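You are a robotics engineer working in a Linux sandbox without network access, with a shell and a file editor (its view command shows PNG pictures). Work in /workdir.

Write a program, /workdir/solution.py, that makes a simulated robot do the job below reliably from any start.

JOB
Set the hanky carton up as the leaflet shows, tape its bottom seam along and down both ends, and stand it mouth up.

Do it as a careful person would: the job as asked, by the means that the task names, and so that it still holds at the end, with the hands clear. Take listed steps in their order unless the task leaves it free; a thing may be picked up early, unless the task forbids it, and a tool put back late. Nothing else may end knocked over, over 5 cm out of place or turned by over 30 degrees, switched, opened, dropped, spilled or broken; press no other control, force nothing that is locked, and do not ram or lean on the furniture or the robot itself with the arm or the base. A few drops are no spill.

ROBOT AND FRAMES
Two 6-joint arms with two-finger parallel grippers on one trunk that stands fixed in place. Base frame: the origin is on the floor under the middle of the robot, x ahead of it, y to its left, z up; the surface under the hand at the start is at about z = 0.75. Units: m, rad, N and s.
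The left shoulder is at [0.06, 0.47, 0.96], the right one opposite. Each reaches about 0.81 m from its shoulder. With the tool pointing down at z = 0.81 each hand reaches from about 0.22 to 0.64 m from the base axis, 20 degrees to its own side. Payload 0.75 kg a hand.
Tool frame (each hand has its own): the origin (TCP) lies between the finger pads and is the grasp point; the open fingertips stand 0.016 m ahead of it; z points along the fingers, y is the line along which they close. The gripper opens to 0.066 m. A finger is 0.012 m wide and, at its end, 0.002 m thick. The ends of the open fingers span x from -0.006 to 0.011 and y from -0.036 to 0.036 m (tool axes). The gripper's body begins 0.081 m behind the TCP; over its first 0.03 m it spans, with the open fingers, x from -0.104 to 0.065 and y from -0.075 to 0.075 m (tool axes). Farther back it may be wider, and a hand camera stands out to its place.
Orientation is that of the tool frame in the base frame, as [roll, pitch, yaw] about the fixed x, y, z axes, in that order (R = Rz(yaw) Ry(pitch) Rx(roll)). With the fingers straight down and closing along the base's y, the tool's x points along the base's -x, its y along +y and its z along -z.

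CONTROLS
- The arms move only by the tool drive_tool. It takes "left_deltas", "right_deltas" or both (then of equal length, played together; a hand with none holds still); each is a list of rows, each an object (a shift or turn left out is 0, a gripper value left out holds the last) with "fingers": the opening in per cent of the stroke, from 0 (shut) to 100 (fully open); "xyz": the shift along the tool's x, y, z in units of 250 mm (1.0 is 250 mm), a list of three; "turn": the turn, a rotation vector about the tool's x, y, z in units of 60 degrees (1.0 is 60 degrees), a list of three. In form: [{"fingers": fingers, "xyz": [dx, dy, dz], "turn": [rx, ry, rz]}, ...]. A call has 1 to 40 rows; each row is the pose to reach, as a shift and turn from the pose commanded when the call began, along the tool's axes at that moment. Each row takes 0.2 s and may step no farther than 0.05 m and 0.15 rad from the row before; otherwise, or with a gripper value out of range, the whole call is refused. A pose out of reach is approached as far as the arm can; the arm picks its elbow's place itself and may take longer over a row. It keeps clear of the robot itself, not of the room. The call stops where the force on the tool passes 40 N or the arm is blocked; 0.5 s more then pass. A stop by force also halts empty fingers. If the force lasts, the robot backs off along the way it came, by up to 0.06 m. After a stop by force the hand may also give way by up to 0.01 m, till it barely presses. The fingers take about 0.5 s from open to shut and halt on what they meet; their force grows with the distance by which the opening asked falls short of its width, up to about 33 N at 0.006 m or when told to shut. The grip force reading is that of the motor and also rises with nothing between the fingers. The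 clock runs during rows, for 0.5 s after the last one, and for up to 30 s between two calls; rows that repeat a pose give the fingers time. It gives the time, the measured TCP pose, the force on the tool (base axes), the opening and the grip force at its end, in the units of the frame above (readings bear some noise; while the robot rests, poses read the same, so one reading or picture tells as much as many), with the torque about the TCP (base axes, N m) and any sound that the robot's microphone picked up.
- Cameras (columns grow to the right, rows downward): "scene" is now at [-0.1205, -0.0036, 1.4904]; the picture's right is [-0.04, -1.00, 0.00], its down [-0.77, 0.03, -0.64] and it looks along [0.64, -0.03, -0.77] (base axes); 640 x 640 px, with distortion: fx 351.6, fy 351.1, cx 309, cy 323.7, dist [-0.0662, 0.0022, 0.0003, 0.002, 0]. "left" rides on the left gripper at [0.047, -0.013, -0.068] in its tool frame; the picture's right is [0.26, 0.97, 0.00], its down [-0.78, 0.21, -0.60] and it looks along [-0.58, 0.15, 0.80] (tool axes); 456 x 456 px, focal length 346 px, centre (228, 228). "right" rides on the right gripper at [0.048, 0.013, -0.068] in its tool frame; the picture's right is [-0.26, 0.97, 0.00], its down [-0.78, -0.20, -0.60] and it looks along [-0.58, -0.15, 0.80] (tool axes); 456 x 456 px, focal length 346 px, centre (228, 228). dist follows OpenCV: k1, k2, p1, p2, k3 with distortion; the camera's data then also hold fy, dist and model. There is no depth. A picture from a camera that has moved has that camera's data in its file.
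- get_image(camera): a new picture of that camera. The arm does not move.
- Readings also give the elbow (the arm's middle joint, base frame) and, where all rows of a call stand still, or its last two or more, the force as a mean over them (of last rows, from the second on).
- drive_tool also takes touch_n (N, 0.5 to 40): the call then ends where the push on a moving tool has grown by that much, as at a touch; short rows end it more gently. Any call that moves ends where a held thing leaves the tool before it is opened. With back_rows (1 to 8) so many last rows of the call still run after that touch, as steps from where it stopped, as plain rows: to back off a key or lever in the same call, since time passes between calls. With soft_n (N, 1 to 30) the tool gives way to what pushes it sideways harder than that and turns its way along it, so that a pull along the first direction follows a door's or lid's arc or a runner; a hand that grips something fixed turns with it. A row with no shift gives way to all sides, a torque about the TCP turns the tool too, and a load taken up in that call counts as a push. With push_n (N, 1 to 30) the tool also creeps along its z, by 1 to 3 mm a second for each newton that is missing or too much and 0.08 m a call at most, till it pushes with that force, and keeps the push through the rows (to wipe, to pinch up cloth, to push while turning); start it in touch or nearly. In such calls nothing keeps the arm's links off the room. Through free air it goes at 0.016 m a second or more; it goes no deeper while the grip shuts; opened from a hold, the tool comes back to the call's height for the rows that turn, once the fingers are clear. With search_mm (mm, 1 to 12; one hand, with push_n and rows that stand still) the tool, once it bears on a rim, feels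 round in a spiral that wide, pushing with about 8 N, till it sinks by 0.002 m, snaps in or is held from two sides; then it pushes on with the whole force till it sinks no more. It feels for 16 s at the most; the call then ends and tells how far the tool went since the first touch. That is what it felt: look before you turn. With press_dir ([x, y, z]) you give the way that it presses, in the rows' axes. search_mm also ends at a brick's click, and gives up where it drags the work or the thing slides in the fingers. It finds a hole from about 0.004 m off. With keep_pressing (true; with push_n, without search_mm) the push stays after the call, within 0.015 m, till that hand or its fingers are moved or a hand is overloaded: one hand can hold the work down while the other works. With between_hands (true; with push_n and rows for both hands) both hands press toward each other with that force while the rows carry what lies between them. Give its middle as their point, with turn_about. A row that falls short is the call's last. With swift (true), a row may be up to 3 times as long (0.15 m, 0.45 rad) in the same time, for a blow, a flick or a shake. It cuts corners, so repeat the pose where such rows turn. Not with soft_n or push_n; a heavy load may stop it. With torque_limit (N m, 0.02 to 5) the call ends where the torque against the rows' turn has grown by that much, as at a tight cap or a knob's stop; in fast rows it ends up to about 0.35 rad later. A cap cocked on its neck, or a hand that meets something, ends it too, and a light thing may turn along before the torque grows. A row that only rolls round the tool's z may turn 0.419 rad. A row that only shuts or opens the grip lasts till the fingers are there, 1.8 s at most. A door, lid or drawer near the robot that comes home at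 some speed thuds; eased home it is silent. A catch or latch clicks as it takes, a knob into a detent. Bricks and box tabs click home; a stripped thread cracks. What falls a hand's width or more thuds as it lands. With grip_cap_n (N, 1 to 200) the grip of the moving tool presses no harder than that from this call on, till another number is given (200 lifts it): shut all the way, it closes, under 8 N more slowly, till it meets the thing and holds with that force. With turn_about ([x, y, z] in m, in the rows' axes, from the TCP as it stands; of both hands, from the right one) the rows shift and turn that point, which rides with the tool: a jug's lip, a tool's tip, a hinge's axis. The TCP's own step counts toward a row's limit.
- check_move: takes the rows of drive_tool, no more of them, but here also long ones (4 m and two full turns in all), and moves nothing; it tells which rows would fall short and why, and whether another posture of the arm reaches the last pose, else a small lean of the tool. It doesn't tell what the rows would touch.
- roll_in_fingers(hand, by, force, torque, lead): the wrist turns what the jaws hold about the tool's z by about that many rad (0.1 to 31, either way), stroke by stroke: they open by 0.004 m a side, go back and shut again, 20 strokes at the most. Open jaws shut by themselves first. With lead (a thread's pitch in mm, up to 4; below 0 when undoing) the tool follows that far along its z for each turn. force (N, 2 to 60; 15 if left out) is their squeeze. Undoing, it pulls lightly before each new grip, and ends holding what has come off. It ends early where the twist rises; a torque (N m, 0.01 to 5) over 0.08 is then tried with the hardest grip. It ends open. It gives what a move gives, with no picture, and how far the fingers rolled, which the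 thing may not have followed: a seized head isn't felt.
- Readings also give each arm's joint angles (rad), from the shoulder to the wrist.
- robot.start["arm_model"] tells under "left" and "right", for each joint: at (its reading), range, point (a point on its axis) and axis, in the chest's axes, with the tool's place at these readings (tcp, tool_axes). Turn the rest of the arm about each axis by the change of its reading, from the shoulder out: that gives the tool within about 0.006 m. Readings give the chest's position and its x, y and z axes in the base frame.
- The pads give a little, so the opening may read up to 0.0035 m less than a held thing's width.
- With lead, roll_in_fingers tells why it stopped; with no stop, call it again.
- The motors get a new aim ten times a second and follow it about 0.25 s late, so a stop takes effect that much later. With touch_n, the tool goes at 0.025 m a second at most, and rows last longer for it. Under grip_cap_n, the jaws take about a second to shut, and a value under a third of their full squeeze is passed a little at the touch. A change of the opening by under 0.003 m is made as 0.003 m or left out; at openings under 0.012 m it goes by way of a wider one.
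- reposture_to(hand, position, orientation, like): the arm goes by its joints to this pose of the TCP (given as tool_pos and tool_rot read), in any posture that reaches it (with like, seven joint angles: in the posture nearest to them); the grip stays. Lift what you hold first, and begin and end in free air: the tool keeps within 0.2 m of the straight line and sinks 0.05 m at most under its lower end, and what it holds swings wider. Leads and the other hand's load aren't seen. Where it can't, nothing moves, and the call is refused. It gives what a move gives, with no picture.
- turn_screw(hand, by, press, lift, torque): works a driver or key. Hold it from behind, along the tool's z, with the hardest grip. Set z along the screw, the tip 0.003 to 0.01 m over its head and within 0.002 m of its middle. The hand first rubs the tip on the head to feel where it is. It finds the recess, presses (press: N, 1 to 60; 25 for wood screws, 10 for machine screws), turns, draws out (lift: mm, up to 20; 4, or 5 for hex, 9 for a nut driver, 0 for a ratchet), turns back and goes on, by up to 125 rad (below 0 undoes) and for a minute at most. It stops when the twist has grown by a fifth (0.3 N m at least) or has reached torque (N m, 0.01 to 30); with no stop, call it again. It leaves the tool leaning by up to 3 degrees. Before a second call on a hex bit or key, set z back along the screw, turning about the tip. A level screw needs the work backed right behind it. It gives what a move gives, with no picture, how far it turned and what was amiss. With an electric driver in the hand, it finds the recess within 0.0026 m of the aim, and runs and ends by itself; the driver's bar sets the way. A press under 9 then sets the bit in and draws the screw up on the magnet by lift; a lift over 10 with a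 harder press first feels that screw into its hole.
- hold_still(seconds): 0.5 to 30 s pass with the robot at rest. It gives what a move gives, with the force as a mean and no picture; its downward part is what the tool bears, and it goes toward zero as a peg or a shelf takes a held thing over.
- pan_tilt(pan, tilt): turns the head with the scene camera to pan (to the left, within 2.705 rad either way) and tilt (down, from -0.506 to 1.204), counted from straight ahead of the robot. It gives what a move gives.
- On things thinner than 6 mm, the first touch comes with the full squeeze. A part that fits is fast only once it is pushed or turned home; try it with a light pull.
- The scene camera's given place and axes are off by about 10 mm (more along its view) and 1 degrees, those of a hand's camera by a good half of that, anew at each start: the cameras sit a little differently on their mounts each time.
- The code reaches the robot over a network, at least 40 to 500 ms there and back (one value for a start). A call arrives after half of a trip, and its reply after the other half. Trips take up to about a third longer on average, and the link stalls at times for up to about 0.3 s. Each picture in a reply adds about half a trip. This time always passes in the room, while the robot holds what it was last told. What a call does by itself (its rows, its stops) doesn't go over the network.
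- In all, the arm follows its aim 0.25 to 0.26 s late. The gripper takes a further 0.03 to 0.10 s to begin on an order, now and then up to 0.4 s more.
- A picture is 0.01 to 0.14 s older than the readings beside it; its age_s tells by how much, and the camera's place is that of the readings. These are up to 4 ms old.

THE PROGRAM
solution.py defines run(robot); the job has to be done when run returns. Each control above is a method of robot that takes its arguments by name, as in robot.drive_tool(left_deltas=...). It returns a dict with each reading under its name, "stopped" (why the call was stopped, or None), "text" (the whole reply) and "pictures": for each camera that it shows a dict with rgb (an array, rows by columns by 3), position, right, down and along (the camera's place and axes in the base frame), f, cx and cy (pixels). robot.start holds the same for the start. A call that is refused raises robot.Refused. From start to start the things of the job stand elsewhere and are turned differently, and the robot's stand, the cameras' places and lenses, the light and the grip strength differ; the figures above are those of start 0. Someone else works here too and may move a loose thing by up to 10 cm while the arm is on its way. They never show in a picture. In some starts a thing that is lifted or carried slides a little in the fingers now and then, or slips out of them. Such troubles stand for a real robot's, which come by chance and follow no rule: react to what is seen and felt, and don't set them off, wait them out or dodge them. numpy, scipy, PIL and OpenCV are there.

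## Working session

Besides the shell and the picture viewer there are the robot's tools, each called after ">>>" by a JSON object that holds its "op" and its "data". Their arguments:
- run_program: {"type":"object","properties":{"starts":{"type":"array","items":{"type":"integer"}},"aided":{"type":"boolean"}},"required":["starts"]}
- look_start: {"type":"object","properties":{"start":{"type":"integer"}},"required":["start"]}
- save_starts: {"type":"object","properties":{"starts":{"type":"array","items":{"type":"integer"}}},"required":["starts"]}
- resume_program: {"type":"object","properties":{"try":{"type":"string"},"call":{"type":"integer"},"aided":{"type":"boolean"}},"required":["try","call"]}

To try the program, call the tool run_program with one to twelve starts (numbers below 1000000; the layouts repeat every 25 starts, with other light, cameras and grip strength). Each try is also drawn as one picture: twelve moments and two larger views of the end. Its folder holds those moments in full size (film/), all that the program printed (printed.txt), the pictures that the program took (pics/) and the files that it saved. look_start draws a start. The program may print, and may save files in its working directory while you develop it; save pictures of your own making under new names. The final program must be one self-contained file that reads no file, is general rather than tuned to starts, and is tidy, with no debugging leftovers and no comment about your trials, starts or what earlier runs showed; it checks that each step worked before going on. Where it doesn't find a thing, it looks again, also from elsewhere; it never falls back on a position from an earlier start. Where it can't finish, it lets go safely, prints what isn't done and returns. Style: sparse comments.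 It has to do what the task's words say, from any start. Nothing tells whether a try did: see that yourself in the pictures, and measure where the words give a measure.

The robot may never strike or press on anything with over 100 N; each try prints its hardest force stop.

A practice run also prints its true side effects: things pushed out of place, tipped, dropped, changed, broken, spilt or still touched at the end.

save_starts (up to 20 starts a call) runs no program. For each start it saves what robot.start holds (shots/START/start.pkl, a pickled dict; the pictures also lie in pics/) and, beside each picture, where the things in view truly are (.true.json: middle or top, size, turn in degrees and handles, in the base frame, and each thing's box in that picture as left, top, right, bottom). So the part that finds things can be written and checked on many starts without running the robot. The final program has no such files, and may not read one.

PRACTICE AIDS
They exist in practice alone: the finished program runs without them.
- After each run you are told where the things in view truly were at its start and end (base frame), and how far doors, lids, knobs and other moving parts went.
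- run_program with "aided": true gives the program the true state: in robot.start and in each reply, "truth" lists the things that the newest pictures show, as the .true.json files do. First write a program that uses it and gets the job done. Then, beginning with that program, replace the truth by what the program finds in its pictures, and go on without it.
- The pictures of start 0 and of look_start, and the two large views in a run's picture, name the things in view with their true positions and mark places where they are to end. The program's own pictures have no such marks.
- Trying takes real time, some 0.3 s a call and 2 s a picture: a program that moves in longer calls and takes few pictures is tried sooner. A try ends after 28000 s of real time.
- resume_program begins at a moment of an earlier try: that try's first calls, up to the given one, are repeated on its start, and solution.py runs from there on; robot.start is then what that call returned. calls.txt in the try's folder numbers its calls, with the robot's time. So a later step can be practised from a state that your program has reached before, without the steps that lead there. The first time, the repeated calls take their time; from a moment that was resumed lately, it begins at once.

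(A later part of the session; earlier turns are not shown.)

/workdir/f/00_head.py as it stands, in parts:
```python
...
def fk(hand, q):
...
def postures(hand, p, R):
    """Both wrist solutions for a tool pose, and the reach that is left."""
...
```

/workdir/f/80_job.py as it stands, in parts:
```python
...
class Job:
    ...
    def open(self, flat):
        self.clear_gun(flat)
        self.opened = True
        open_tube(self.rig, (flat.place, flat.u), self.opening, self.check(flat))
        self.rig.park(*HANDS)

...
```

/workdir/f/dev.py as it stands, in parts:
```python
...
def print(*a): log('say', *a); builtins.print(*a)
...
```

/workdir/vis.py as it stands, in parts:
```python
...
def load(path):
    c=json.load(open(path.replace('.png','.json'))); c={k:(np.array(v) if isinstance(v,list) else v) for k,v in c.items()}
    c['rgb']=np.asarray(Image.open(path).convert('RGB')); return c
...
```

>>> {"op": "run_program", "data": {"starts": [100,101,103,104,105,107,108,109], "aided": true}}

```text
start 100: the program ran to its end; ended at 688 s after 287 calls; force stops 0; side effects: none; picture: runs/076_start100/film.png
truly, at the start (base frame, m): hanky carton back bottom flap middle [0.417, -0.097, 0.76], turned to 0.0 degrees (shut 90.0, open 0.0); hanky carton front bottom flap middle [0.399, 0.042, 0.751], turned to 0.0 degrees (shut 90.0, open 0.0); hanky carton left bottom flap middle [0.398, 0.077, 0.757], turned to 0.0 degrees (shut 90.0, open 0.0); hanky carton back wall middle [0.507, -0.085, 0.76], turned to 178.0 degrees (shut 90.0, open 0.0); hanky carton left wall middle [0.484, 0.088, 0.757], turned to 2.0 degrees (shut 90.0, open 0.0); blue tape gun middle [0.463, -0.285, 0.779], turned 10.0 degrees; hanky carton back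 top flap middle [0.596, -0.074, 0.76], turned to 0.0 degrees (shut 90.0, open 0.0); hanky carton left top flap middle [0.57, 0.099, 0.757], turned to 0.0 degrees (shut 90.0, open 0.0); hanky carton front top flap middle [0.578, 0.065, 0.751], turned to 0.0 degrees (shut 90.0, open 0.0)
truly, at the end (base frame, m): hanky carton middle [0.485, 0.006, 0.806], turned -109.0 degrees; hanky carton left top flap middle [0.451, 0.129, 0.893], turned to -0.0 degrees (shut 90.0, open 0.0); blue tape gun middle [0.467, -0.281, 0.779], turned 9.0 degrees; hanky carton right top flap middle [0.383, -0.073, 0.893], turned to 0.1 degrees (shut 90.0, open 0.0); hanky carton left wall middle [0.451, 0.129, 0.806], turned to 88.6 degrees (shut 90.0, open 0.0); hanky carton back top flap middle [0.348, 0.05, 0.897], turned to -0.7 degrees (shut 90.0, open 0.0); marker pen middle [0.605, 0.425, 0.759], turned 7.0 degrees; hanky carton front top flap middle [0.485, 0.006, 0.897], turned to 0.8 degrees (shut 90.0, open 0.0); new tape roll middle [0.605, 0.515, 0.774], turned -90.0 degrees; hanky carton right wall middle [0.382, -0.073, 0.806], turned to 88.6 degrees (shut 90.0, open 0.0); hanky carton back wall middle [0.349, 0.05, 0.806], turned to 91.4 degrees (shut 90.0, open 0.0)
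truly, parts that move: hanky carton back bottom flap turns from 90 (shut) to 0 (open) degrees: 0 at the start, -4.6 to 90.4 on the way, 90.2 at the end; hanky carton front bottom flap turns from 90 (shut) to 0 (open) degrees: 0 at the start, -1.9 to 90.4 on the way, 90.3 at the end; hanky carton left bottom flap turns from 90 (shut) to 0 (open) degrees: 0 at the start, 0 to 157.9 on the way, 89.9 at the end; hanky carton back wall turns from 90 (shut) to 0 (open) degrees: 178 at the start, 45 to 178 on the way, 91.4 at the end; hanky carton left wall turns from 90 (shut) to 0 (open) degrees: 2 at the start, 2 to 135 on the way, 88.6 at the end; hanky carton back top flap turns from 90 (shut) to 0 (open) degrees: 0 at the start, -4.8 to 1.6 on the way, -0.7 at the end; hanky carton left top flap turns from 90 (shut) to 0 (open) degrees: 0 at the start, 0 to 0 on the way, -0 at the end; hanky carton front top flap turns from 90 (shut) to 0 (open) degrees: 0 at the start, 0 to 8 on the way, 0.8 at the end
The carton is set up, taped and stands mouth up.

start 101: the program ran to its end; ended at 593 s after 245 calls; force stops 0; side effects: none; picture: runs/076_start101/film.png
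truly, at the start (base frame, m): hanky carton middle [0.394, -0.147, 0.751], turned -69.0 degrees; hanky carton back bottom flap middle [0.36, -0.31, 0.76], turned to 0.0 degrees (shut 90.0, open 0.0); hanky carton back wall middle [0.445, -0.277, 0.76], turned to 178.0 degrees (shut 90.0, open 0.0); hanky carton back top flap middle [0.529, -0.245, 0.76], turned to 0.0 degrees (shut 90.0, open 0.0); hanky carton left wall middle [0.382, -0.114, 0.757], turned to 2.0 degrees (shut 90.0, open 0.0); hanky carton left top flap middle [0.463, -0.083, 0.757], turned to 0.0 degrees (shut 90.0, open 0.0); blue tape gun middle [0.459, -0.516, 0.779], turned -22.0 degrees; hanky carton front bottom flap middle [0.31, -0.179, 0.751], turned to 0.0 degrees (shut 90.0, open 0.0); hanky carton left bottom flap middle [0.301, -0.145, 0.757], turned to 0.0 degrees (shut 90.0, open 0.0); hanky carton front top flap middle [0.479, -0.114, 0.751], turned to 0.0 degrees (shut 90.0, open 0.0); marker pen middle [0.555, 0.225, 0.759], turned 7.0 degrees; new tape roll middle [0.555, 0.315, 0.774], turned -90.0 degrees; carton leaflet middle [0.727, -0.078, 0.883], turned -93.0 degrees
truly, at the end (base frame, m): hanky carton middle [0.483, 0.005, 0.806], turned -109.0 degrees; hanky carton left top flap middle [0.449, 0.128, 0.893], turned to -0.0 degrees (shut 90.0, open 0.0); hanky carton right top flap middle [0.381, -0.074, 0.893], turned to 0.1 degrees (shut 90.0, open 0.0); new tape roll middle [0.555, 0.315, 0.774], turned -90.0 degrees; hanky carton back top flap middle [0.347, 0.049, 0.897], turned to 0.3 degrees (shut 90.0, open 0.0); hanky carton left wall middle [0.449, 0.128, 0.806], turned to 89.2 degrees (shut 90.0, open 0.0); blue tape gun middle [0.459, -0.521, 0.779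], turned -24.0 degrees; marker pen middle [0.555, 0.225, 0.759], turned 7.0 degrees; hanky carton front top flap middle [0.482, 0.005, 0.897], turned to 1.3 degrees (shut 90.0, open 0.0); hanky carton right wall middle [0.38, -0.074, 0.806], turned to 89.2 degrees (shut 90.0, open 0.0)
truly, parts that move: hanky carton back bottom flap turns from 90 (shut) to 0 (open) degrees: 0 at the start, -3.8 to 90.5 on the way, 90.4 at the end; hanky carton back wall turns from 90 (shut) to 0 (open) degrees: 178 at the start, 45 to 178 on the way, 90.8 at the end; hanky carton back top flap turns from 90 (shut) to 0 (open) degrees: 0 at the start, -7.1 to 2.1 on the way, 0.3 at the end; hanky carton left wall turns from 90 (shut) to 0 (open) degrees: 2 at the start, 2 to 135 on the way, 89.2 at the end; hanky carton left top flap turns from 90 (shut) to 0 (open) degrees: 0 at the start, 0 to 0 on the way, -0 at the end; hanky carton front bottom flap turns from 90 (shut) to 0 (open) degrees: 0 at the start, -0.5 to 90.5 on the way, 90.4 at the end; hanky carton left bottom flap turns from 90 (shut) to 0 (open) degrees: 0 at the start, 0 to 157.4 on the way, 90.6 at the end; hanky carton front top flap turns from 90 (shut) to 0 (open) degrees: 0 at the start, -1.1 to 10.2 on the way, 1.3 at the end
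The carton is set up, taped and stands mouth up.

start 103: the program ran to its end; ended at 639 s after 254 calls; force stops 0; side effects: none; picture: runs/076_start103/film.png
truly, at the start (base frame, m): hanky carton middle [0.405, -0.131, 0.751], turned -63.0 degrees; hanky carton left wall middle [0.389, -0.099, 0.757], turned to 2.0 degrees (shut 90.0, open 0.0); hanky carton left top flap middle [0.467, -0.06, 0.757], turned to 0.0 degrees (shut 90.0, open 0.0); hanky carton left bottom flap middle [0.311, -0.138, 0.757], turned to 0.0 degrees (shut 90.0, open 0.0); hanky carton front top flap middle [0.486, -0.09, 0.751], turned to 0.0 degrees (shut 90.0, open 0.0); hanky carton front bottom flap middle [0.324, -0.171, 0.751], turned to 0.0 degrees (shut 90.0, open 0.0); hanky carton back bottom flap middle [0.387, -0.296, 0.76], turned to 0.0 degrees (shut 90.0, open 0.0); hanky carton back wall middle [0.468, -0.256, 0.76], turned to 178.0 degrees (shut 90.0, open 0.0); blue tape gun middle [0.476, -0.474, 0.779], turned -22.0 degrees; hanky carton back top flap middle [0.548, -0.215, 0.76], turned to 0.0 degrees (shut 90.0, open 0.0); carton leaflet middle [0.715, -0.043, 0.883], turned -73.0 degrees; marker pen middle [0.605, 0.275, 0.759], turned 7.0 degrees
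truly, at the end (base frame, m): hanky carton middle [0.479, 0.011, 0.806], turned -106.0 degrees; hanky carton left top flap middle [0.44, 0.133, 0.893], turned to 0.0 degrees (shut 90.0, open 0.0); hanky carton right top flap middle [0.38, -0.072, 0.893], turned to -0.0 degrees (shut 90.0, open 0.0); blue tape gun middle [0.476, -0.495, 0.779], turned -25.0 degrees; hanky carton left wall middle [0.44, 0.133, 0.806], turned to 89.1 degrees (shut 90.0, open 0.0); hanky carton back top flap middle [0.341, 0.05, 0.897], turned to -0.4 degrees (shut 90.0, open 0.0); new tape roll middle [0.605, 0.365, 0.774], turned -90.0 degrees; marker pen middle [0.605, 0.275, 0.759], turned 7.0 degrees; hanky carton front top flap middle [0.478, 0.011, 0.897], turned to 1.1 degrees (shut 90.0, open 0.0); hanky carton right wall middle [0.38, -0.072, 0.806], turned to 89.1 degrees (shut 90.0, open 0.0)
truly, parts that move: hanky carton left wall turns from 90 (shut) to 0 (open) degrees: 2 at the start, 2 to 135 on the way, 89.1 at the end; hanky carton left top flap turns from 90 (shut) to 0 (open) degrees: 0 at the start, 0 to 0 on the way, 0 at the end; hanky carton left bottom flap turns from 90 (shut) to 0 (open) degrees: 0 at the start, 0 to 158.3 on the way, 90.3 at the end; hanky carton front top flap turns from 90 (shut) to 0 (open) degrees: 0 at the start, -0.3 to 11.4 on the way, 1.1 at the end; hanky carton front bottom flap turns from 90 (shut) to 0 (open) degrees: 0 at the start, -1.2 to 90.5 on the way, 90.3 at the end; hanky carton back bottom flap turns from 90 (shut) to 0 (open) degrees: 0 at the start, -2.4 to 90.4 on the way, 90.3 at the end; hanky carton back wall turns from 90 (shut) to 0 (open) degrees: 178 at the start, 45 to 178 on the way, 90.9 at the end;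 hanky carton back top flap turns from 90 (shut) to 0 (open) degrees: 0 at the start, -4.9 to 1.9 on the way, -0.4 at the end
The carton is set up, taped and stands mouth up.

start 104: the program ran to its end; ended at 658 s after 280 calls; force stops 1, the hardest at 40 N; side effects: none; picture: runs/076_start104/film.png
truly, at the start (base frame, m): hanky carton middle [0.419, 0.144, 0.751], turned -98.0 degrees; hanky carton back bottom flap middle [0.311, 0.018, 0.76], turned to 0.0 degrees (shut 90.0, open 0.0); hanky carton back wall middle [0.4, 0.005, 0.76], turned to 178.0 degrees (shut 90.0, open 0.0); hanky carton back top flap middle [0.49, -0.007, 0.76], turned to 0.0 degrees (shut 90.0, open 0.0); hanky carton front bottom flap middle [0.33, 0.156, 0.751], turned to 0.0 degrees (shut 90.0, open 0.0); hanky carton left bottom flap middle [0.338, 0.191, 0.757], turned to 0.0 degrees (shut 90.0, open 0.0); hanky carton left wall middle [0.424, 0.179, 0.757], turned to 2.0 degrees (shut 90.0, open 0.0); marker pen middle [0.555, 0.425, 0.759], turned 7.0 degrees; new tape roll middle [0.555, 0.515, 0.774], turned -90.0 degrees; hanky carton front top flap middle [0.509, 0.132, 0.751], turned to 0.0 degrees (shut 90.0, open 0.0); hanky carton left top flap middle [0.51, 0.167, 0.757], turned to 0.0 degrees (shut 90.0, open 0.0); blue tape gun middle [0.439, -0.285, 0.779], turned 0.0 degrees; carton leaflet middle [0.73, 0.04, 0.883], turned -90.0 degrees
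truly, at the end (base frame, m): hanky carton middle [0.483, 0.011, 0.806], turned -108.0 degrees; hanky carton left top flap middle [0.448, 0.134, 0.893], turned to -0.0 degrees (shut 90.0, open 0.0); blue tape gun middle [0.45, -0.278, 0.779], turned 3.0 degrees; hanky carton right top flap middle [0.382, -0.069, 0.893], turned to 0.0 degrees (shut 90.0, open 0.0); hanky carton back top flap middle [0.346, 0.054, 0.897], turned to 0.0 degrees (shut 90.0, open 0.0); hanky carton left wall middle [0.448, 0.134, 0.806], turned to 89.3 degrees (shut 90.0, open 0.0); marker pen middle [0.555, 0.425, 0.759], turned 7.0 degrees; new tape roll middle [0.555, 0.515, 0.774], turned -90.0 degrees; hanky carton front top flap middle [0.482, 0.011, 0.897], turned to 1.0 degrees (shut 90.0, open 0.0); hanky carton right wall middle [0.381, -0.069, 0.806], turned to 89.3 degrees (shut 90.0, open 0.0)
truly, parts that move: hanky carton back bottom flap turns from 90 (shut) to 0 (open) degrees: 0 at the start, -3.1 to 90.4 on the way, 90.3 at the end; hanky carton back wall turns from 90 (shut) to 0 (open) degrees: 178 at the start, 45 to 178 on the way, 90.7 at the end; hanky carton back top flap turns from 90 (shut) to 0 (open) degrees: 0 at the start, -5.4 to 1.9 on the way, 0 at the end; hanky carton front bottom flap turns from 90 (shut) to 0 (open) degrees: 0 at the start, -2 to 90.4 on the way, 90.3 at the end; hanky carton left bottom flap turns from 90 (shut) to 0 (open) degrees: 0 at the start, 0 to 157.8 on the way, 90 at the end; hanky carton left wall turns from 90 (shut) to 0 (open) degrees: 2 at the start, 2 to 135 on the way, 89.3 at the end; hanky carton front top flap turns from 90 (shut) to 0 (open) degrees: 0 at the start, 0 to 11.1 on the way, 1 at the end; hanky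 carton left top flap turns from 90 (shut) to 0 (open) degrees: 0 at the start, 0 to 0 on the way, -0 at the end
Looking again, since stopped in row 4 (right hand): the force on the tool passed its limit at 40 N (the readings are from after the stop); the commanded pose is now the measured one.
The carton is set up, taped and stands mouth up.

start 105: the program ran to its end; ended at 838 s after 290 calls; force stops 0; side effects: none; picture: runs/076_start105/film.png
truly, at the start (base frame, m): hanky carton back bottom flap middle [0.417, -0.166, 0.76], turned to 0.0 degrees (shut 90.0, open 0.0); hanky carton front bottom flap middle [0.433, -0.027, 0.751], turned to 0.0 degrees (shut 90.0, open 0.0); hanky carton back wall middle [0.507, -0.176, 0.76], turned to 178.0 degrees (shut 90.0, open 0.0); hanky carton left bottom flap middle [0.44, 0.008, 0.757], turned to 0.0 degrees (shut 90.0, open 0.0); hanky carton left wall middle [0.527, -0.002, 0.757], turned to 2.0 degrees (shut 90.0, open 0.0); hanky carton back top flap middle [0.596, -0.187, 0.76], turned to 0.0 degrees (shut 90.0, open 0.0); blue tape gun middle [0.518, -0.42, 0.779], turned 6.0 degrees; hanky carton front top flap middle [0.613, -0.048, 0.751], turned to 0.0 degrees (shut 90.0, open 0.0); hanky carton left top flap middle [0.613, -0.013, 0.757], turned to 0.0 degrees (shut 90.0, open 0.0)
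truly, at the end (base frame, m): hanky carton middle [0.506, 0.012, 0.806], turned -106.0 degrees; hanky carton left top flap middle [0.467, 0.132, 0.893], turned to 0.0 degrees (shut 90.0, open 0.0); blue tape gun middle [0.515, -0.413, 0.779], turned 13.0 degrees; hanky carton right top flap middle [0.407, -0.073, 0.893], turned to 0.0 degrees (shut 90.0, open 0.0); hanky carton back top flap middle [0.367, 0.047, 0.897], turned to -0.0 degrees (shut 90.0, open 0.0); hanky carton left wall middle [0.467, 0.132, 0.806], turned to 87.8 degrees (shut 90.0, open 0.0); hanky carton front top flap middle [0.506, 0.012, 0.897], turned to 1.0 degrees (shut 90.0, open 0.0); new tape roll middle [0.655, 0.415, 0.774], turned -90.0 degrees; hanky carton right wall middle [0.407, -0.073, 0.806], turned to 87.8 degrees (shut 90.0, open 0.0); marker pen middle [0.655, 0.325, 0.759], turned 7.0 degrees; hanky carton back wall middle [0.367, 0.047, 0.806], turned to 92.2 degrees (shut 90.0, open 0.0)
truly, parts that move: hanky carton back bottom flap turns from 90 (shut) to 0 (open) degrees: 0 at the start, -4.8 to 90.5 on the way, 90.2 at the end; hanky carton front bottom flap turns from 90 (shut) to 0 (open) degrees: 0 at the start, -1.6 to 90.4 on the way, 90.3 at the end; hanky carton back wall turns from 90 (shut) to 0 (open) degrees: 178 at the start, 45 to 178 on the way, 92.2 at the end; hanky carton left bottom flap turns from 90 (shut) to 0 (open) degrees: 0 at the start, 0 to 157.7 on the way, 89.9 at the end; hanky carton left wall turns from 90 (shut) to 0 (open) degrees: 2 at the start, 2 to 135 on the way, 87.8 at the end; hanky carton back top flap turns from 90 (shut) to 0 (open) degrees: 0 at the start, -3.4 to 2.2 on the way, -0 at the end; hanky carton front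 top flap turns from 90 (shut) to 0 (open) degrees: 0 at the start, 0 to 11.6 on the way, 1 at the end; hanky carton left top flap turns from 90 (shut) to 0 (open) degrees: 0 at the start, 0 to 0 on the way, 0 at the end
The carton is set up, taped and stands mouth up.

start 107: the program ran to its end; ended at 896 s after 355 calls; force stops 1, the hardest at 40 N; side effects: none; picture: runs/076_start107/film.png
truly, at the start (base frame, m): hanky carton left bottom flap middle [0.294, -0.066, 0.757], turned to 0.0 degrees (shut 90.0, open 0.0); hanky carton front bottom flap middle [0.33, -0.065, 0.751], turned to 0.0 degrees (shut 90.0, open 0.0); hanky carton back bottom flap middle [0.468, -0.047, 0.76], turned to 0.0 degrees (shut 90.0, open 0.0); hanky carton left wall middle [0.283, 0.021, 0.757], turned to 2.0 degrees (shut 90.0, open 0.0); blue tape gun middle [0.383, -0.261, 0.779], turned -14.0 degrees; hanky carton back wall middle [0.457, 0.043, 0.76], turned to 178.0 degrees (shut 90.0, open 0.0); hanky carton left top flap middle [0.273, 0.107, 0.757], turned to 0.0 degrees (shut 90.0, open 0.0); hanky carton front top flap middle [0.307, 0.115, 0.751], turned to 0.0 degrees (shut 90.0, open 0.0); hanky carton back top flap middle [0.446, 0.132, 0.76], turned to 0.0 degrees (shut 90.0, open 0.0); carton leaflet middle [0.68, 0.102, 0.883], turned -91.0 degrees; marker pen middle [0.505, 0.375, 0.759], turned 7.0 degrees
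truly, at the end (base frame, m): hanky carton middle [0.355, -0.125, 0.875], turned -40.0 degrees; hanky carton front bottom flap middle [0.373, -0.103, 0.952], turned to 53.0 degrees (shut 90.0, open 0.0); hanky carton right bottom flap middle [0.458, -0.117, 0.927], turned to 90.7 degrees (shut 90.0, open 0.0); hanky carton right wall middle [0.485, -0.141, 0.875], turned to 87.2 degrees (shut 90.0, open 0.0); blue tape gun middle [0.559, -0.279, 0.837], turned 143.0 degrees; hanky carton back bottom flap middle [0.433, -0.042, 0.952], turned to 52.9 degrees (shut 90.0, open 0.0); new tape roll middle [0.505, 0.465, 0.774], turned -90.0 degrees; marker pen middle [0.505, 0.375, 0.759], turned 7.0 degrees; hanky carton left bottom flap middle [0.348, -0.028, 0.927], turned to 90.7 degrees (shut 90.0, open 0.0); hanky carton right top flap middle [0.484, -0.141, 0.788], turned to 1.3 degrees (shut 90.0, open 0.0); hanky carton back wall middle [0.452, -0.02, 0.875], turned to 92.8 degrees (shut 90.0, open 0.0); hanky carton front top flap middle [0.355, -0.125, 0.785], turned to 0.7 degrees (shut 90.0, open 0.0); used tissue carton first short base flap middle [0.742, -0.357, 0.818], turned to -8.8 degrees (shut 90.0, open 0.0); hanky carton left wall middle [0.321, -0.004, 0.875], turned to 87.2 degrees (shut 90.0, open 0.0); flat cup carton first short base flap middle [0.714, -0.371, 0.786], turned to 0.1 degrees (shut 90.0, open 0.0)
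truly, parts that move: hanky carton left bottom flap turns from 90 (shut) to 0 (open) degrees: 0 at the start, 0 to 157.9 on the way, 90.7 at the end; hanky carton front bottom flap turns from 90 (shut) to 0 (open) degrees: 0 at the start, -2.1 to 90.4 on the way, 53 at the end; hanky carton back bottom flap turns from 90 (shut) to 0 (open) degrees: 0 at the start, -3.8 to 90.4 on the way, 52.9 at the end; hanky carton left wall turns from 90 (shut) to 0 (open) degrees: 2 at the start, 2 to 135 on the way, 87.2 at the end; hanky carton back wall turns from 90 (shut) to 0 (open) degrees: 178 at the start, 45 to 178 on the way, 92.8 at the end; hanky carton left top flap turns from 90 (shut) to 0 (open) degrees: 0 at the start, 0 to 0 on the way, -0 at the end; hanky carton front top flap turns from 90 (shut) to 0 (open) degrees: 0 at the start, 0 to 6.7 on the way, 0.7 at the end; hanky carton back top flap turns from 90 (shut) to 0 (open) degrees: 0 at the start, -1.9 to 4.2 on the way, 0.8 at the end
Looking again, since stopped in row 4 (right hand): the arm was blocked; the commanded pose is now the measured one.
Looking again, since the tape gun is not to be seen.
Looking again, since the tape gun is not to be seen.
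Looking again, since the tape gun is not to be seen.
Looking again, since the tape gun is not to be seen.
Not done: the carton is not taped and stood mouth up with the gun put back, since a step does not have its effect.

start 108: the program ran to its end; ended at 652 s after 241 calls; force stops 0; side effects: none; picture: runs/076_start108/film.png
truly, at the start (base frame, m): hanky carton middle [0.441, 0.06, 0.751], turned -113.0 degrees; hanky carton left bottom flap middle [0.375, 0.127, 0.757], turned to 0.0 degrees (shut 90.0, open 0.0); hanky carton front bottom flap middle [0.358, 0.096, 0.751], turned to 0.0 degrees (shut 90.0, open 0.0); hanky carton left wall middle [0.455, 0.092, 0.757], turned to 2.0 degrees (shut 90.0, open 0.0); hanky carton back bottom flap middle [0.302, -0.033, 0.76], turned to 0.0 degrees (shut 90.0, open 0.0); hanky carton left top flap middle [0.534, 0.058, 0.757], turned to 0.0 degrees (shut 90.0, open 0.0); hanky carton back wall middle [0.385, -0.069, 0.76], turned to 178.0 degrees (shut 90.0, open 0.0); hanky carton front top flap middle [0.524, 0.024, 0.751], turned to 0.0 degrees (shut 90.0, open 0.0); marker pen middle [0.555, 0.375, 0.759], turned 7.0 degrees; hanky carton back top flap middle [0.468, -0.104, 0.76], turned to 0.0 degrees (shut 90.0, open 0.0); new tape roll middle [0.555, 0.465, 0.774], turned -90.0 degrees; carton leaflet middle [0.773, 0.103, 0.883], turned -102.0 degrees
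truly, at the end (base frame, m): hanky carton middle [0.482, 0.009, 0.806], turned -109.0 degrees; hanky carton left top flap middle [0.449, 0.132, 0.893], turned to 0.0 degrees (shut 90.0, open 0.0); blue tape gun middle [0.467, -0.359, 0.779], turned 5.0 degrees; hanky carton right top flap middle [0.38, -0.069, 0.893], turned to 0.9 degrees (shut 90.0, open 0.0); hanky carton back top flap middle [0.346, 0.054, 0.897], turned to -0.3 degrees (shut 90.0, open 0.0); new tape roll middle [0.555, 0.465, 0.774], turned -90.0 degrees; marker pen middle [0.555, 0.375, 0.759], turned 7.0 degrees; hanky carton left wall middle [0.449, 0.132, 0.806], turned to 89.1 degrees (shut 90.0, open 0.0); hanky carton front top flap middle [0.482, 0.009, 0.897], turned to 1.3 degrees (shut 90.0, open 0.0); hanky carton right wall middle [0.38, -0.07, 0.806], turned to 89.1 degrees (shut 90.0, open 0.0)
truly, parts that move: hanky carton left bottom flap turns from 90 (shut) to 0 (open) degrees: 0 at the start, 0 to 158.1 on the way, 90.2 at the end; hanky carton front bottom flap turns from 90 (shut) to 0 (open) degrees: 0 at the start, -2.1 to 90.5 on the way, 90.3 at the end; hanky carton left wall turns from 90 (shut) to 0 (open) degrees: 2 at the start, 2 to 135 on the way, 89.1 at the end; hanky carton back bottom flap turns from 90 (shut) to 0 (open) degrees: 0 at the start, -4 to 90.5 on the way, 90.3 at the end; hanky carton left top flap turns from 90 (shut) to 0 (open) degrees: 0 at the start, 0 to 0 on the way, 0 at the end; hanky carton back wall turns from 90 (shut) to 0 (open) degrees: 178 at the start, 45 to 178 on the way, 90.9 at the end; hanky carton front top flap turns from 90 (shut) to 0 (open) degrees: 0 at the start, 0 to 6.4 on the way, 1.3 at the end; hanky carton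 back top flap turns from 90 (shut) to 0 (open) degrees: 0 at the start, -3 to 2 on the way, -0.3 at the end
The carton is set up, taped and stands mouth up.

start 109: the program ran to its end; ended at 644 s after 273 calls; force stops 0; side effects: none; picture: runs/076_start109/film.png
truly, at the start (base frame, m): hanky carton middle [0.424, 0.095, 0.751], turned -69.0 degrees; hanky carton left wall middle [0.411, 0.128, 0.757], turned to 2.0 degrees (shut 90.0, open 0.0); hanky carton left top flap middle [0.492, 0.159, 0.757], turned to 0.0 degrees (shut 90.0, open 0.0); hanky carton left bottom flap middle [0.33, 0.096, 0.757], turned to 0.0 degrees (shut 90.0, open 0.0); hanky carton back bottom flap middle [0.39, -0.068, 0.76], turned to 0.0 degrees (shut 90.0, open 0.0); hanky carton front bottom flap middle [0.339, 0.062, 0.751], turned to 0.0 degrees (shut 90.0, open 0.0); hanky carton front top flap middle [0.508, 0.127, 0.751], turned to 0.0 degrees (shut 90.0, open 0.0); hanky carton back wall middle [0.474, -0.036, 0.76], turned to 178.0 degrees (shut 90.0, open 0.0); marker pen middle [0.605, 0.375, 0.759], turned 7.0 degrees; new tape roll middle [0.605, 0.465, 0.774], turned -90.0 degrees; hanky carton back top flap middle [0.559, -0.003, 0.76], turned to 0.0 degrees (shut 90.0, open 0.0); blue tape gun middle [0.453, -0.32, 0.779], turned 12.0 degrees; carton leaflet middle [0.723, 0.066, 0.883], turned -89.0 degrees
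truly, at the end (base frame, m): hanky carton middle [0.491, 0.003, 0.806], turned -110.0 degrees; hanky carton left top flap middle [0.459, 0.126, 0.893], turned to 0.8 degrees (shut 90.0, open 0.0); blue tape gun middle [0.459, -0.321, 0.779], turned 11.0 degrees; hanky carton right top flap middle [0.387, -0.074, 0.893], turned to 0.0 degrees (shut 90.0, open 0.0); hanky carton back top flap middle [0.355, 0.05, 0.897], turned to 0.1 degrees (shut 90.0, open 0.0); hanky carton left wall middle [0.459, 0.127, 0.806], turned to 89.1 degrees (shut 90.0, open 0.0); marker pen middle [0.605, 0.375, 0.759], turned 7.0 degrees; new tape roll middle [0.605, 0.465, 0.774], turned -90.0 degrees; hanky carton front top flap middle [0.49, 0.003, 0.897], turned to 1.1 degrees (shut 90.0, open 0.0); hanky carton right wall middle [0.387, -0.074, 0.806], turned to 89.1 degrees (shut 90.0, open 0.0); hanky carton back wall middle [0.355, 0.05, 0.806], turned to 90.9 degrees (shut 90.0, open 0.0); hanky carton left bottom flap middle [0.447, 0.093, 0.755], turned to 90.0 degrees (shut 90.0, open 0.0)
truly, parts that move: hanky carton left wall turns from 90 (shut) to 0 (open) degrees: 2 at the start, 2 to 135 on the way, 89.1 at the end; hanky carton left top flap turns from 90 (shut) to 0 (open) degrees: 0 at the start, 0 to 1 on the way, 0.8 at the end; hanky carton left bottom flap turns from 90 (shut) to 0 (open) degrees: 0 at the start, 0 to 158.1 on the way, 90 at the end; hanky carton back bottom flap turns from 90 (shut) to 0 (open) degrees: 0 at the start, -4.3 to 90.4 on the way, 90.3 at the end; hanky carton front bottom flap turns from 90 (shut) to 0 (open) degrees: 0 at the start, -1.5 to 90.4 on the way, 90.3 at the end; hanky carton front top flap turns from 90 (shut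) to 0 (open) degrees: 0 at the start, -0.4 to 12 on the way, 1.1 at the end; hanky carton back wall turns from 90 (shut) to 0 (open) degrees: 178 at the start, 45 to 178 on the way, 90.9 at the end; hanky carton back top flap turns from 90 (shut) to 0 (open) degrees: 0 at the start, -7 to 3.3 on the way, 0.1 at the end
The carton is set up, taped and stands mouth up.
```

```bash
cd /workdir; for d in runs/076*; do echo "== $d"; grep '^say step' $d/log.txt | cut -c10- | tr '\n' ' '; echo; grep -E '!!|ENDED|^say [^s]|FAILED|see held' $d/log.txt | grep -v 'heard: rip[, rip]*$' | cut -c1-170 | head -24; done
```

```text
== runs/076_start100
open stand fold_left fold_right fold_right crease slide fold_longs tape_seam flip 
say agree {'left': 1620, 'right': 1388, 'scene': 136}
192 487s see held [4 -0 2] [-1.3  1.6  0.4] (2s)
  !! 231 drive_tool heard: snap
say contrast [0.27 0.3  0.34 0.37 0.4  0.47 0.5  0.56 0.61 0.62]
say contrast [0.71 0.78 0.73 0.07]
say contrast [0.15 0.36 0.51 0.02]
say The carton is set up, taped and stands mouth up.
== runs/076_start101
open stand fold_left fold_right crease slide fold_longs tape_seam flip 
say agree {'left': 1199, 'right': 1418, 'scene': 123}
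  !! deck 64 right -0.001
165 432s see held [1 1 1] [-1.9 -3.8 -0.1] (2s)
  !! 204 drive_tool heard: snap
say contrast [0.19 0.17 0.15 0.12 0.13 0.17 0.18 0.24 0.3  0.37]
say contrast [0.68 0.81 0.76 0.07]
say contrast [0.43 0.56 0.66 0.01]
say The carton is set up, taped and stands mouth up.
== runs/076_start103
open stand fold_left fold_right crease slide fold_longs tape_seam flip 
say agree {'left': 877, 'right': 1346, 'scene': 150}
178 478s see held [-1 0 -1] [-1.6 20.7  1. ] (1s)
  !! 214 drive_tool heard: snap
say contrast [0.24 0.23 0.24 0.25 0.27 0.29 0.33 0.37 0.42 0.47]
say contrast [0.8  0.82 0.75 0.06]
say contrast [0.23 0.33 0.5  0.02]
say The carton is set up, taped and stands mouth up.
== runs/076_start104
open stand fold_left fold_right crease slide fold_longs tape_seam flip 
say agree {'left': 1731, 'right': 1523, 'scene': 158}
179 449s see held [-1 -0 1] [-1.  -1.6  0.5] (2s)
  !! 214 drive_tool heard: snap
say contrast [0.25 0.26 0.29 0.34 0.37 0.43 0.47 0.52 0.57 0.61]
say contrast [0.87 0.92 0.88 0.06]
say contrast [0.27 0.32 0.41 0.02]
  !! 266 drive_tool stopped in row 4 (right hand): the force on the tool passed its limit at 40 N (the readings are from after the stop); the commanded pose is now the me
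say Looking again, since stopped in row 4 (right hand): the force on the tool passed its limit at 40 N (the readings are from after the stop); the commanded pose is now t
  !! 267 drive_tool stopped in row 4 (right hand): the held thing left the tool; the commanded pose is now the measured one
say The carton is set up, taped and stands mouth up.
== runs/076_start105
turn open stand fold_left fold_right crease slide fold_longs tape_seam flip 
say agree {'left': 1527, 'right': 1567, 'scene': 110}
198 604s see held [1 1 1] [-1.6  0.8  0.4] (2s)
  !! 234 drive_tool heard: snap
say contrast [0.15 0.12 0.13 0.15 0.19 0.25 0.31 0.39 0.45 0.51]
say contrast [0.62 0.88 0.79 0.07]
say contrast [0.37 0.47 0.6  0.02]
say The carton is set up, taped and stands mouth up.
== runs/076_start107
turn open stand fold_left fold_right fold_right fold_right fold_right crease slide fold_longs tape_seam tape_seam tape_seam tape_seam tape_seam shift tape_seam 
say agree {'left': 1809, 'right': 1368, 'scene': 100}
  !! deck 40 right -0.002
246 606s see held [4 -0 1] [-1.3 20.3  1.2] (2s)
  !! 249 drive_tool stopped in row 4 (right hand): the arm was blocked; the commanded pose is now the measured one
say Looking again, since stopped in row 4 (right hand): the arm was blocked; the commanded pose is now the measured one.
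  !! 255 drive_tool stopped in row 4 (right hand): the force on the tool passed its limit at 40 N (the readings are from after the stop); the commanded pose is now the me
271 see gun FAILED W=87 bB=90 fB=90 lB=91 rB=91 [333 -104 875] -45/90
say Looking again, since the tape gun is not to be seen.
288 see gun FAILED W=87 bB=90 fB=90 lB=91 rB=91 [331 -102 875] -45/90
say Looking again, since the tape gun is not to be seen.
305 see gun FAILED W=87 bB=90 fB=90 lB=91 rB=91 [330 -100 875] -45/90
say Looking again, since the tape gun is not to be seen.
322 see gun FAILED W=87 bB=90 fB=90 lB=91 rB=91 [328 -99 875] -45/90
say Looking again, since the tape gun is not to be seen.
say Not done: the carton is not taped and stood mouth up with the gun put back, since a step does not have its effect.
352 see gun FAILED W=87 bB=53 fB=53 lB=91 rB=91 [355 -125 875] -40/90
== runs/076_start108
open stand fold_left fold_right crease slide fold_longs tape_seam flip 
say agree {'left': 1751, 'right': 1182, 'scene': 56}
162 478s see held [4 1 -2] [-1.6  1.5  0.3] (2s)
  !! 200 drive_tool heard: snap
say contrast [0.21 0.23 0.26 0.29 0.33 0.4  0.43 0.48 0.52 0.57]
say contrast [0.79 0.85 0.73 0.06]
say contrast [0.21 0.15 0.18 0.01]
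say The carton is set up, taped and stands mouth up.
== runs/076_start109
open stand fold_left fold_right crease slide fold_longs tape_seam flip 
say agree {'left': 1608, 'right': 1475, 'scene': 141}
  !! deck 77 right -0.002
  !! deck 79 right -0.002
180 449s see held [1 -0 -2] [-1.4  1.2  0.2] (2s)
  !! 215 drive_tool heard: snap
say contrast [0.2  0.22 0.25 0.26 0.32 0.36 0.42 0.45 0.51 0.56]
say contrast [0.76 0.82 0.79 0.06]
  !! 232 drive_tool right hand out of reach, approached as far as the arm can: row 11 (row 11: the arm can't take that pose from this posture; short by 0.01 m and 0.07 ra
say contrast [0.26 0.44 0.54 0.02]
say The carton is set up, taped and stands mouth up.
```

```bash
cd /workdir; cat LL; ./LL 076_start107 232 260 | cut -c1-190; echo; ./LL 076_start104 256 272 | cut -c1-190
```

```text
#!/bin/bash
# LL [run] from to : compact log
d=$(ls -d /workdir/runs/${1}* | tail -1); awk -v a=${2:-0} -v b=${3:-999} '($1+0>=a && $1+0<=b) || ($1+0==0 && on) {print} {if($1+0>0) on=($1>=a&&$1<=b)}' $d/log.txt | sed 's/\( [lr]\[[^F]*F[^]]*\]\) [lr]\[[^W]*W/\1 W/; s/ [0-9]*s / /' | cut -c1-${4:-130}
232 see bottom up [402 -82] -41 W87 [45 99 45 87] q0.41/201 d[-1 -8] -0 W=89 bB=46 fB=45 lB=91 rB=91  (5s)
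233 m l[366 -51 1014] e[-1 1 -0] F[0 -1 1] W=89 bB=46 fB=45 lB=91 rB=91 [357 -129 875] -40/90
234 m l[366 -53 948] e[-1 -1 -1] F[2 -2 16] W=89 bB=90 fB=90 lB=91 rB=91 [357 -129 875] -40/90
235 m l[367 -52 948] e[-0 -1 -1] F[0 -0 20] W=89 bB=90 fB=90 lB=91 rB=91 [357 -129 875] -40/90
236 see gun [420 -399] -10 d[-3 -8] (6s)
237 sw r[338 -410 911] e[-1 1 -2] F[0 -0 1] w12 W=89 bB=90 fB=90 lB=91 rB=91 [357 -129 875] -40/90
238 see gun [420 -401] -11 d[-3 -10] (6s)
-- take_gun
239 m r[338 -407 812] e[-0 4 -1] F[0 -0 0] W=89 bB=90 fB=90 lB=91 rB=91 [357 -129 875] -40/90
241 m r[338 -411 772] e[-1 0 -1] F[0 -0 0] W=89 bB=90 fB=90 lB=91 rB=91 [357 -129 875] -40/90
242 g r[338 -411 772] e[-0 -0 -1] F[0 0 1] w22 W=89 bB=90 fB=90 lB=91 rB=91 [357 -129 875] -40/90
243 see bottom up [403 -83] -41 W89 [90 90 90 90] q0.40/172 d[-0 -9] -0 W=89 bB=90 fB=90 lB=91 rB=91  (7s)
244 m r[338 -409 915] e[-0 3 2] F[2 -0 -7] p0.0 w21.6 T0.20  W=89 [357 -129 875] -40/90
245 sw r[620 -264 1098] e[-1 -1 4] F[-5 -1 -5] p0.0 w21.6 T0.18  W=89 [357 -129 875] -40/90
246 see held [4 -0 1] [-1.3 20.3  1.2] (2s)
-- tape
248 m r[638 -276 991] e[1 -1 1] F[-10 -0 -5] p0.0 w21.6 T0.18  W=89 [357 -129 875] -40/90
  !! 249 drive_tool stopped in row 4 (right hand): the arm was blocked; the commanded pose is now the measured one
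say Looking again, since stopped in row 4 (right hand): the arm was blocked; the commanded pose is now the measured one.
250 m r[625 -270 1024] e[-1 0 10] F[-8 -1 -5] p0.0 w21.6 T0.28  W=89 [357 -129 875] -40/90
-- withdraw
251 m l[369 -51 952] e[0 -0 2] F[0 0 4] W=89 [357 -129 875] -40/90
252 m l[342 -27 1014] e[2 0 0] F[2 -5 -1] W=88 [355 -127 875] -39/90
253 sw l[434 356 1124] e[0 3 -4] F[-4 -1 -3] w66 W=88 [355 -127 875] -39/90
254 m r[627 -270 1019] e[1 0 6] F[2 -0 -2] p0.0 w21.6 T0.19  W=88 [355 -127 875] -39/90
  !! 255 drive_tool stopped in row 4 (right hand): the force on the tool passed its limit at 40 N (the readings are from after the
-- withdraw
256 m l[434 358 1125] e[-0 2 1] F[2 -1 1] W=88 bB=53 fB=53 lB=91 rB=91 [339 -111 875] -43/90
257 m l[426 377 1197] e[-0 3 -4] F[-4 0 -3] W=88 bB=53 fB=53 lB=91 rB=91 [334 -105 875] -44/90
258 sw l[432 358 1128] e[-2 4 -0] F[4 -0 1] w66 r[434 -354 1137] e[0 0 9] F[3 -0 2] w52 W=87 bB=53 fB=53 lB=91 rB=91 [333 -104 875
259 see bottom up [385 -63] -46 W87 [48 87 54 90] q0.54/387 d[0 -8] -0 W=87 bB=53 fB=53 lB=91 rB=91  (9s)
say step tape_seam
260 sw r[432 -355 1134] e[-2 -1 6] F[3 1 1] w52 W=87 bB=53 fB=53 lB=91 rB=91 [333 -104 875] -45/90
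-- hold_lid

256 see gun [481 -408] -11 d[2 -3] (6s)
257 sw r[399 -417 912] e[-1 2 -1] F[0 0 2] w66 W=89 bB=90 fB=90 lB=90 rB=90 [483 11 806] -108/90
258 see gun [481 -408] -11 d[2 -4] (5s)
-- take_gun
259 m r[400 -415 813] e[0 3 0] F[-1 0 1] W=89 bB=90 fB=90 lB=90 rB=90 [483 11 806] -108/90
261 m r[399 -418 772] e[-1 0 -1] F[-1 -0 1] W=89 bB=90 fB=90 lB=90 rB=90 [483 11 806] -108/90
262 g r[399 -418 772] e[-1 0 -1] F[-2 -0 1] w22 W=89 bB=90 fB=90 lB=90 rB=90 [483 11 806] -108/90
263 m r[399 -417 805] e[0 2 2] F[2 0 -5] p0.0 w21.8 T0.26  W=89 [483 11 806] -108/90
-- lay_gun
265 m r[404 -298 809] e[5 5 6] F[1 1 4] p0.0 w21.6 T0.26  W=89 [483 11 806] -108/90
  !! 266 drive_tool stopped in row 4 (right hand): the force on the tool passed its limit at 40 N (the readings are from after the
say Looking again, since stopped in row 4 (right hand): the force on the tool passed its limit at 40 N (the readings are from afte
  !! 267 drive_tool stopped in row 4 (right hand): the held thing left the tool; the commanded pose is now the measured one
-- withdraw
268 m l[434 353 1130] e[-0 -0 -0] F[-0 0 -0] W=89 [483 11 806] -108/90
269 m l[424 370 1208] e[-1 -0 2] F[-3 1 -4] W=89 [483 11 806] -108/90
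270 sw l[432 354 1132] e[-1 0 4] F[3 1 2] w66 W=89 [483 11 806] -108/90
271 m r[420 -291 858] e[2 2 4] F[0 1 -1] p0.0 w0.0 T0.08  W=89 [483 11 806] -108/90
272 sw r[403 -417 922] e[4 2 9] F[-2 -0 -1] p0.0 w0.0 T0.08  W=89 [483 11 806] -108/90
-- lay_gun
```

View /workdir/runs/076_start107/film.png

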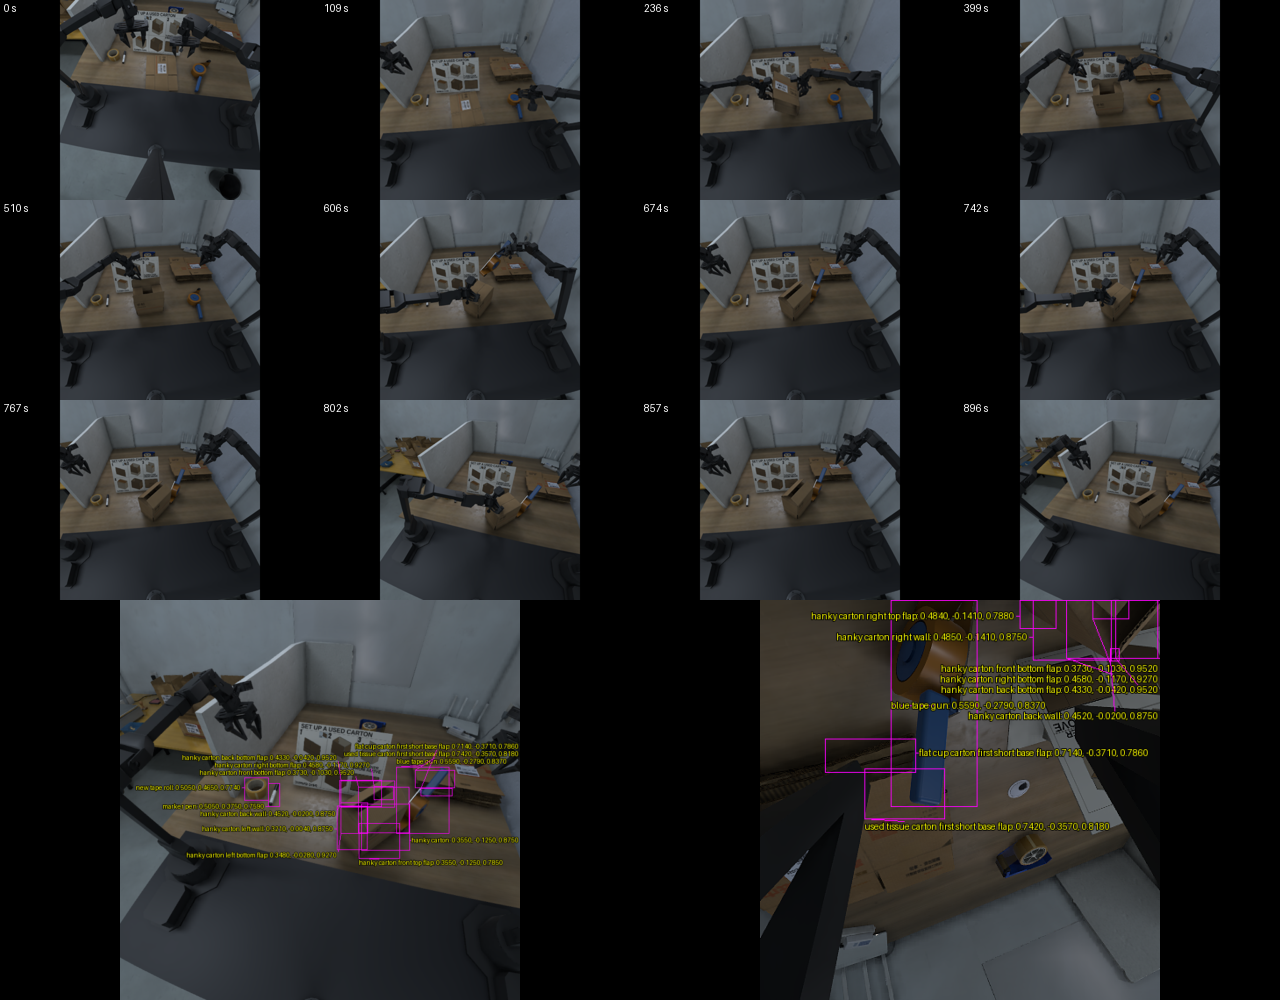

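```bash
cd /workdir; cat > t4.py <<'E'
from lib import *
import sys
d=glob.glob(f'runs/{sys.argv[1]}*')[0]
for n,r,sent,hs in pickle.load(open(d+'/rec.pkl','rb')):
    if int(sys.argv[2])<=n<=int(sys.argv[3]) and 'right' in hs:
        q=np.delete(r['right_joint angles'],2); p,R,_=fk('right',q)
        print(n,q.round(2),'left',round(postures('right',p,R)[1],3),'F',r['right_force'],'T',r['right_wrist_torque'],'z',R[:,2].round(2),'elbow',r['right_elbow'],r['stopped'] and r['stopped'][:60])
E
python3 t4.py 076_start107 244 256; echo; python3 t4.py 076_start103 176 184; grep -n "^24[89]\|^25[0-5]" runs/076_start107/calls.txt | cut -c1-200 | head
```

```text
244 [ 0.38 -0.35  2.52 -0.36  0.55 -2.31] left 0.365 F [1.8, -0.2, -6.9] T [-0.03, 0.2, -0.01] z [ 0.47 -0.02 -0.88] elbow [0.015, -0.488, 1.2619] None
245 [ 0.08  0.48  1.15  1.2   1.09 -0.78] left 0.067 F [-5.3, -0.8, -4.9] T [-0.14, -0.06, -0.09] z [ 0.37  0.86 -0.35] elbow [0.2511, -0.4549, 1.198] None
247 [ 0.04  0.95  0.58  1.09  1.54 -0.48] left 0.011 F [-8.6, 0.5, -5.2] T [-0.03, -0.2, -0.08] z [ 0.02  0.89 -0.46] elbow [0.339, -0.459, 1.085] None
248 [ 0.04  0.97  0.55  1.08  1.55 -0.46] left 0.009 F [-9.5, -0.5, -5.1] T [0.02, -0.17, -0.05] z [ 0.01  0.88 -0.47] elbow [0.341, -0.4589, 1.0804] None
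250 [ 0.05  0.95  0.48  1.08  1.62 -0.3 ] left 0.006 F [-8.0, -0.6, -5.3] T [-0.11, -0.24, -0.1] z [-0.03  0.88 -0.47] elbow [0.3382, -0.4551, 1.0869] None
254 [ 0.05  0.97  0.44  1.08  1.63 -0.3 ] left 0.005 F [2.1, -0.3, -2.2] T [-0.16, -0.09, 0.05] z [-0.04  0.88 -0.47] elbow [0.341, -0.4551, 1.0792] None
256 [ 0.05  0.98  0.68  1.    1.58 -0.38] left 0.017 F [8.3, 0.6, -0.4] T [-0.04, 0.06, 0.04] z [-0.1   0.84 -0.53] elbow [0.3419, -0.456, 1.0792] None

176 [ 0.04 -0.05  2.21 -0.35  0.59 -2.36] left 0.281 F [0.7, -0.3, -7.8] T [0.05, 0.18, 0.04] z [ 0.41 -0.18 -0.9 ] elbow [0.105, -0.4681, 1.2621] None
177 [ 0.03  0.39  1.29  1.18  1.11 -0.76] left 0.088 F [-5.7, 0.3, -5.0] T [-0.19, -0.04, -0.05] z [ 0.38  0.84 -0.39] elbow [0.2291, -0.4639, 1.215] None
179 [-0.    0.78  0.89  1.05  1.51 -0.52] left 0.036 F [-6.9, 0.3, -4.5] T [-0.01, -0.17, -0.09] z [ 0.01  0.87 -0.5 ] elbow [0.314, -0.47, 1.13] None
180 [-0.    0.79  0.88  1.05  1.51 -0.53] left 0.035 F [-5.6, 0.4, -4.6] T [-0.07, -0.1, 0.05] z [ 0.01  0.86 -0.5 ] elbow [0.3149, -0.471, 1.129] None
181 [ 0.02  0.71  1.04  1.06  1.43 -0.58] left 0.054 F [8.4, -0.6, -5.6] T [-0.27, -0.36, 0.01] z [ 0.02  0.87 -0.5 ] elbow [0.3009, -0.4642, 1.1482] None
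182 [ 0.02  0.71  1.04  1.06  1.45 -0.58] left 0.053 F [3.3, -2.4, -5.6] T [-0.43, -0.58, -0.07] z [ 0.01  0.87 -0.5 ] elbow [0.3009, -0.4642, 1.1482] None
183 [ 0.02  0.69  1.    1.05  1.47 -0.52] left 0.049 F [4.2, -2.4, -7.1] T [-0.32, -0.56, -0.01] z [ 0.02  0.86 -0.5 ] elbow [0.2971, -0.4639, 1.154] None
184 [ 0.07  0.65  0.94  1.01  1.5  -0.43] left 0.042 F [7.9, -0.5, -4.0] T [-0.01, -0.07, 0.06] z [ 0.01  0.85 -0.53] elbow [0.288, -0.4551, 1.163] None
248:248 610.4 s drive_tool
249:249 611.9 s drive_tool
250:250 614.1 s drive_tool
251:251 614.9 s drive_tool
252:252 616.5 s drive_tool
253:253 619.6 s drive_tool
254:254 620.4 s drive_tool
255:255 621.7 s drive_tool
```

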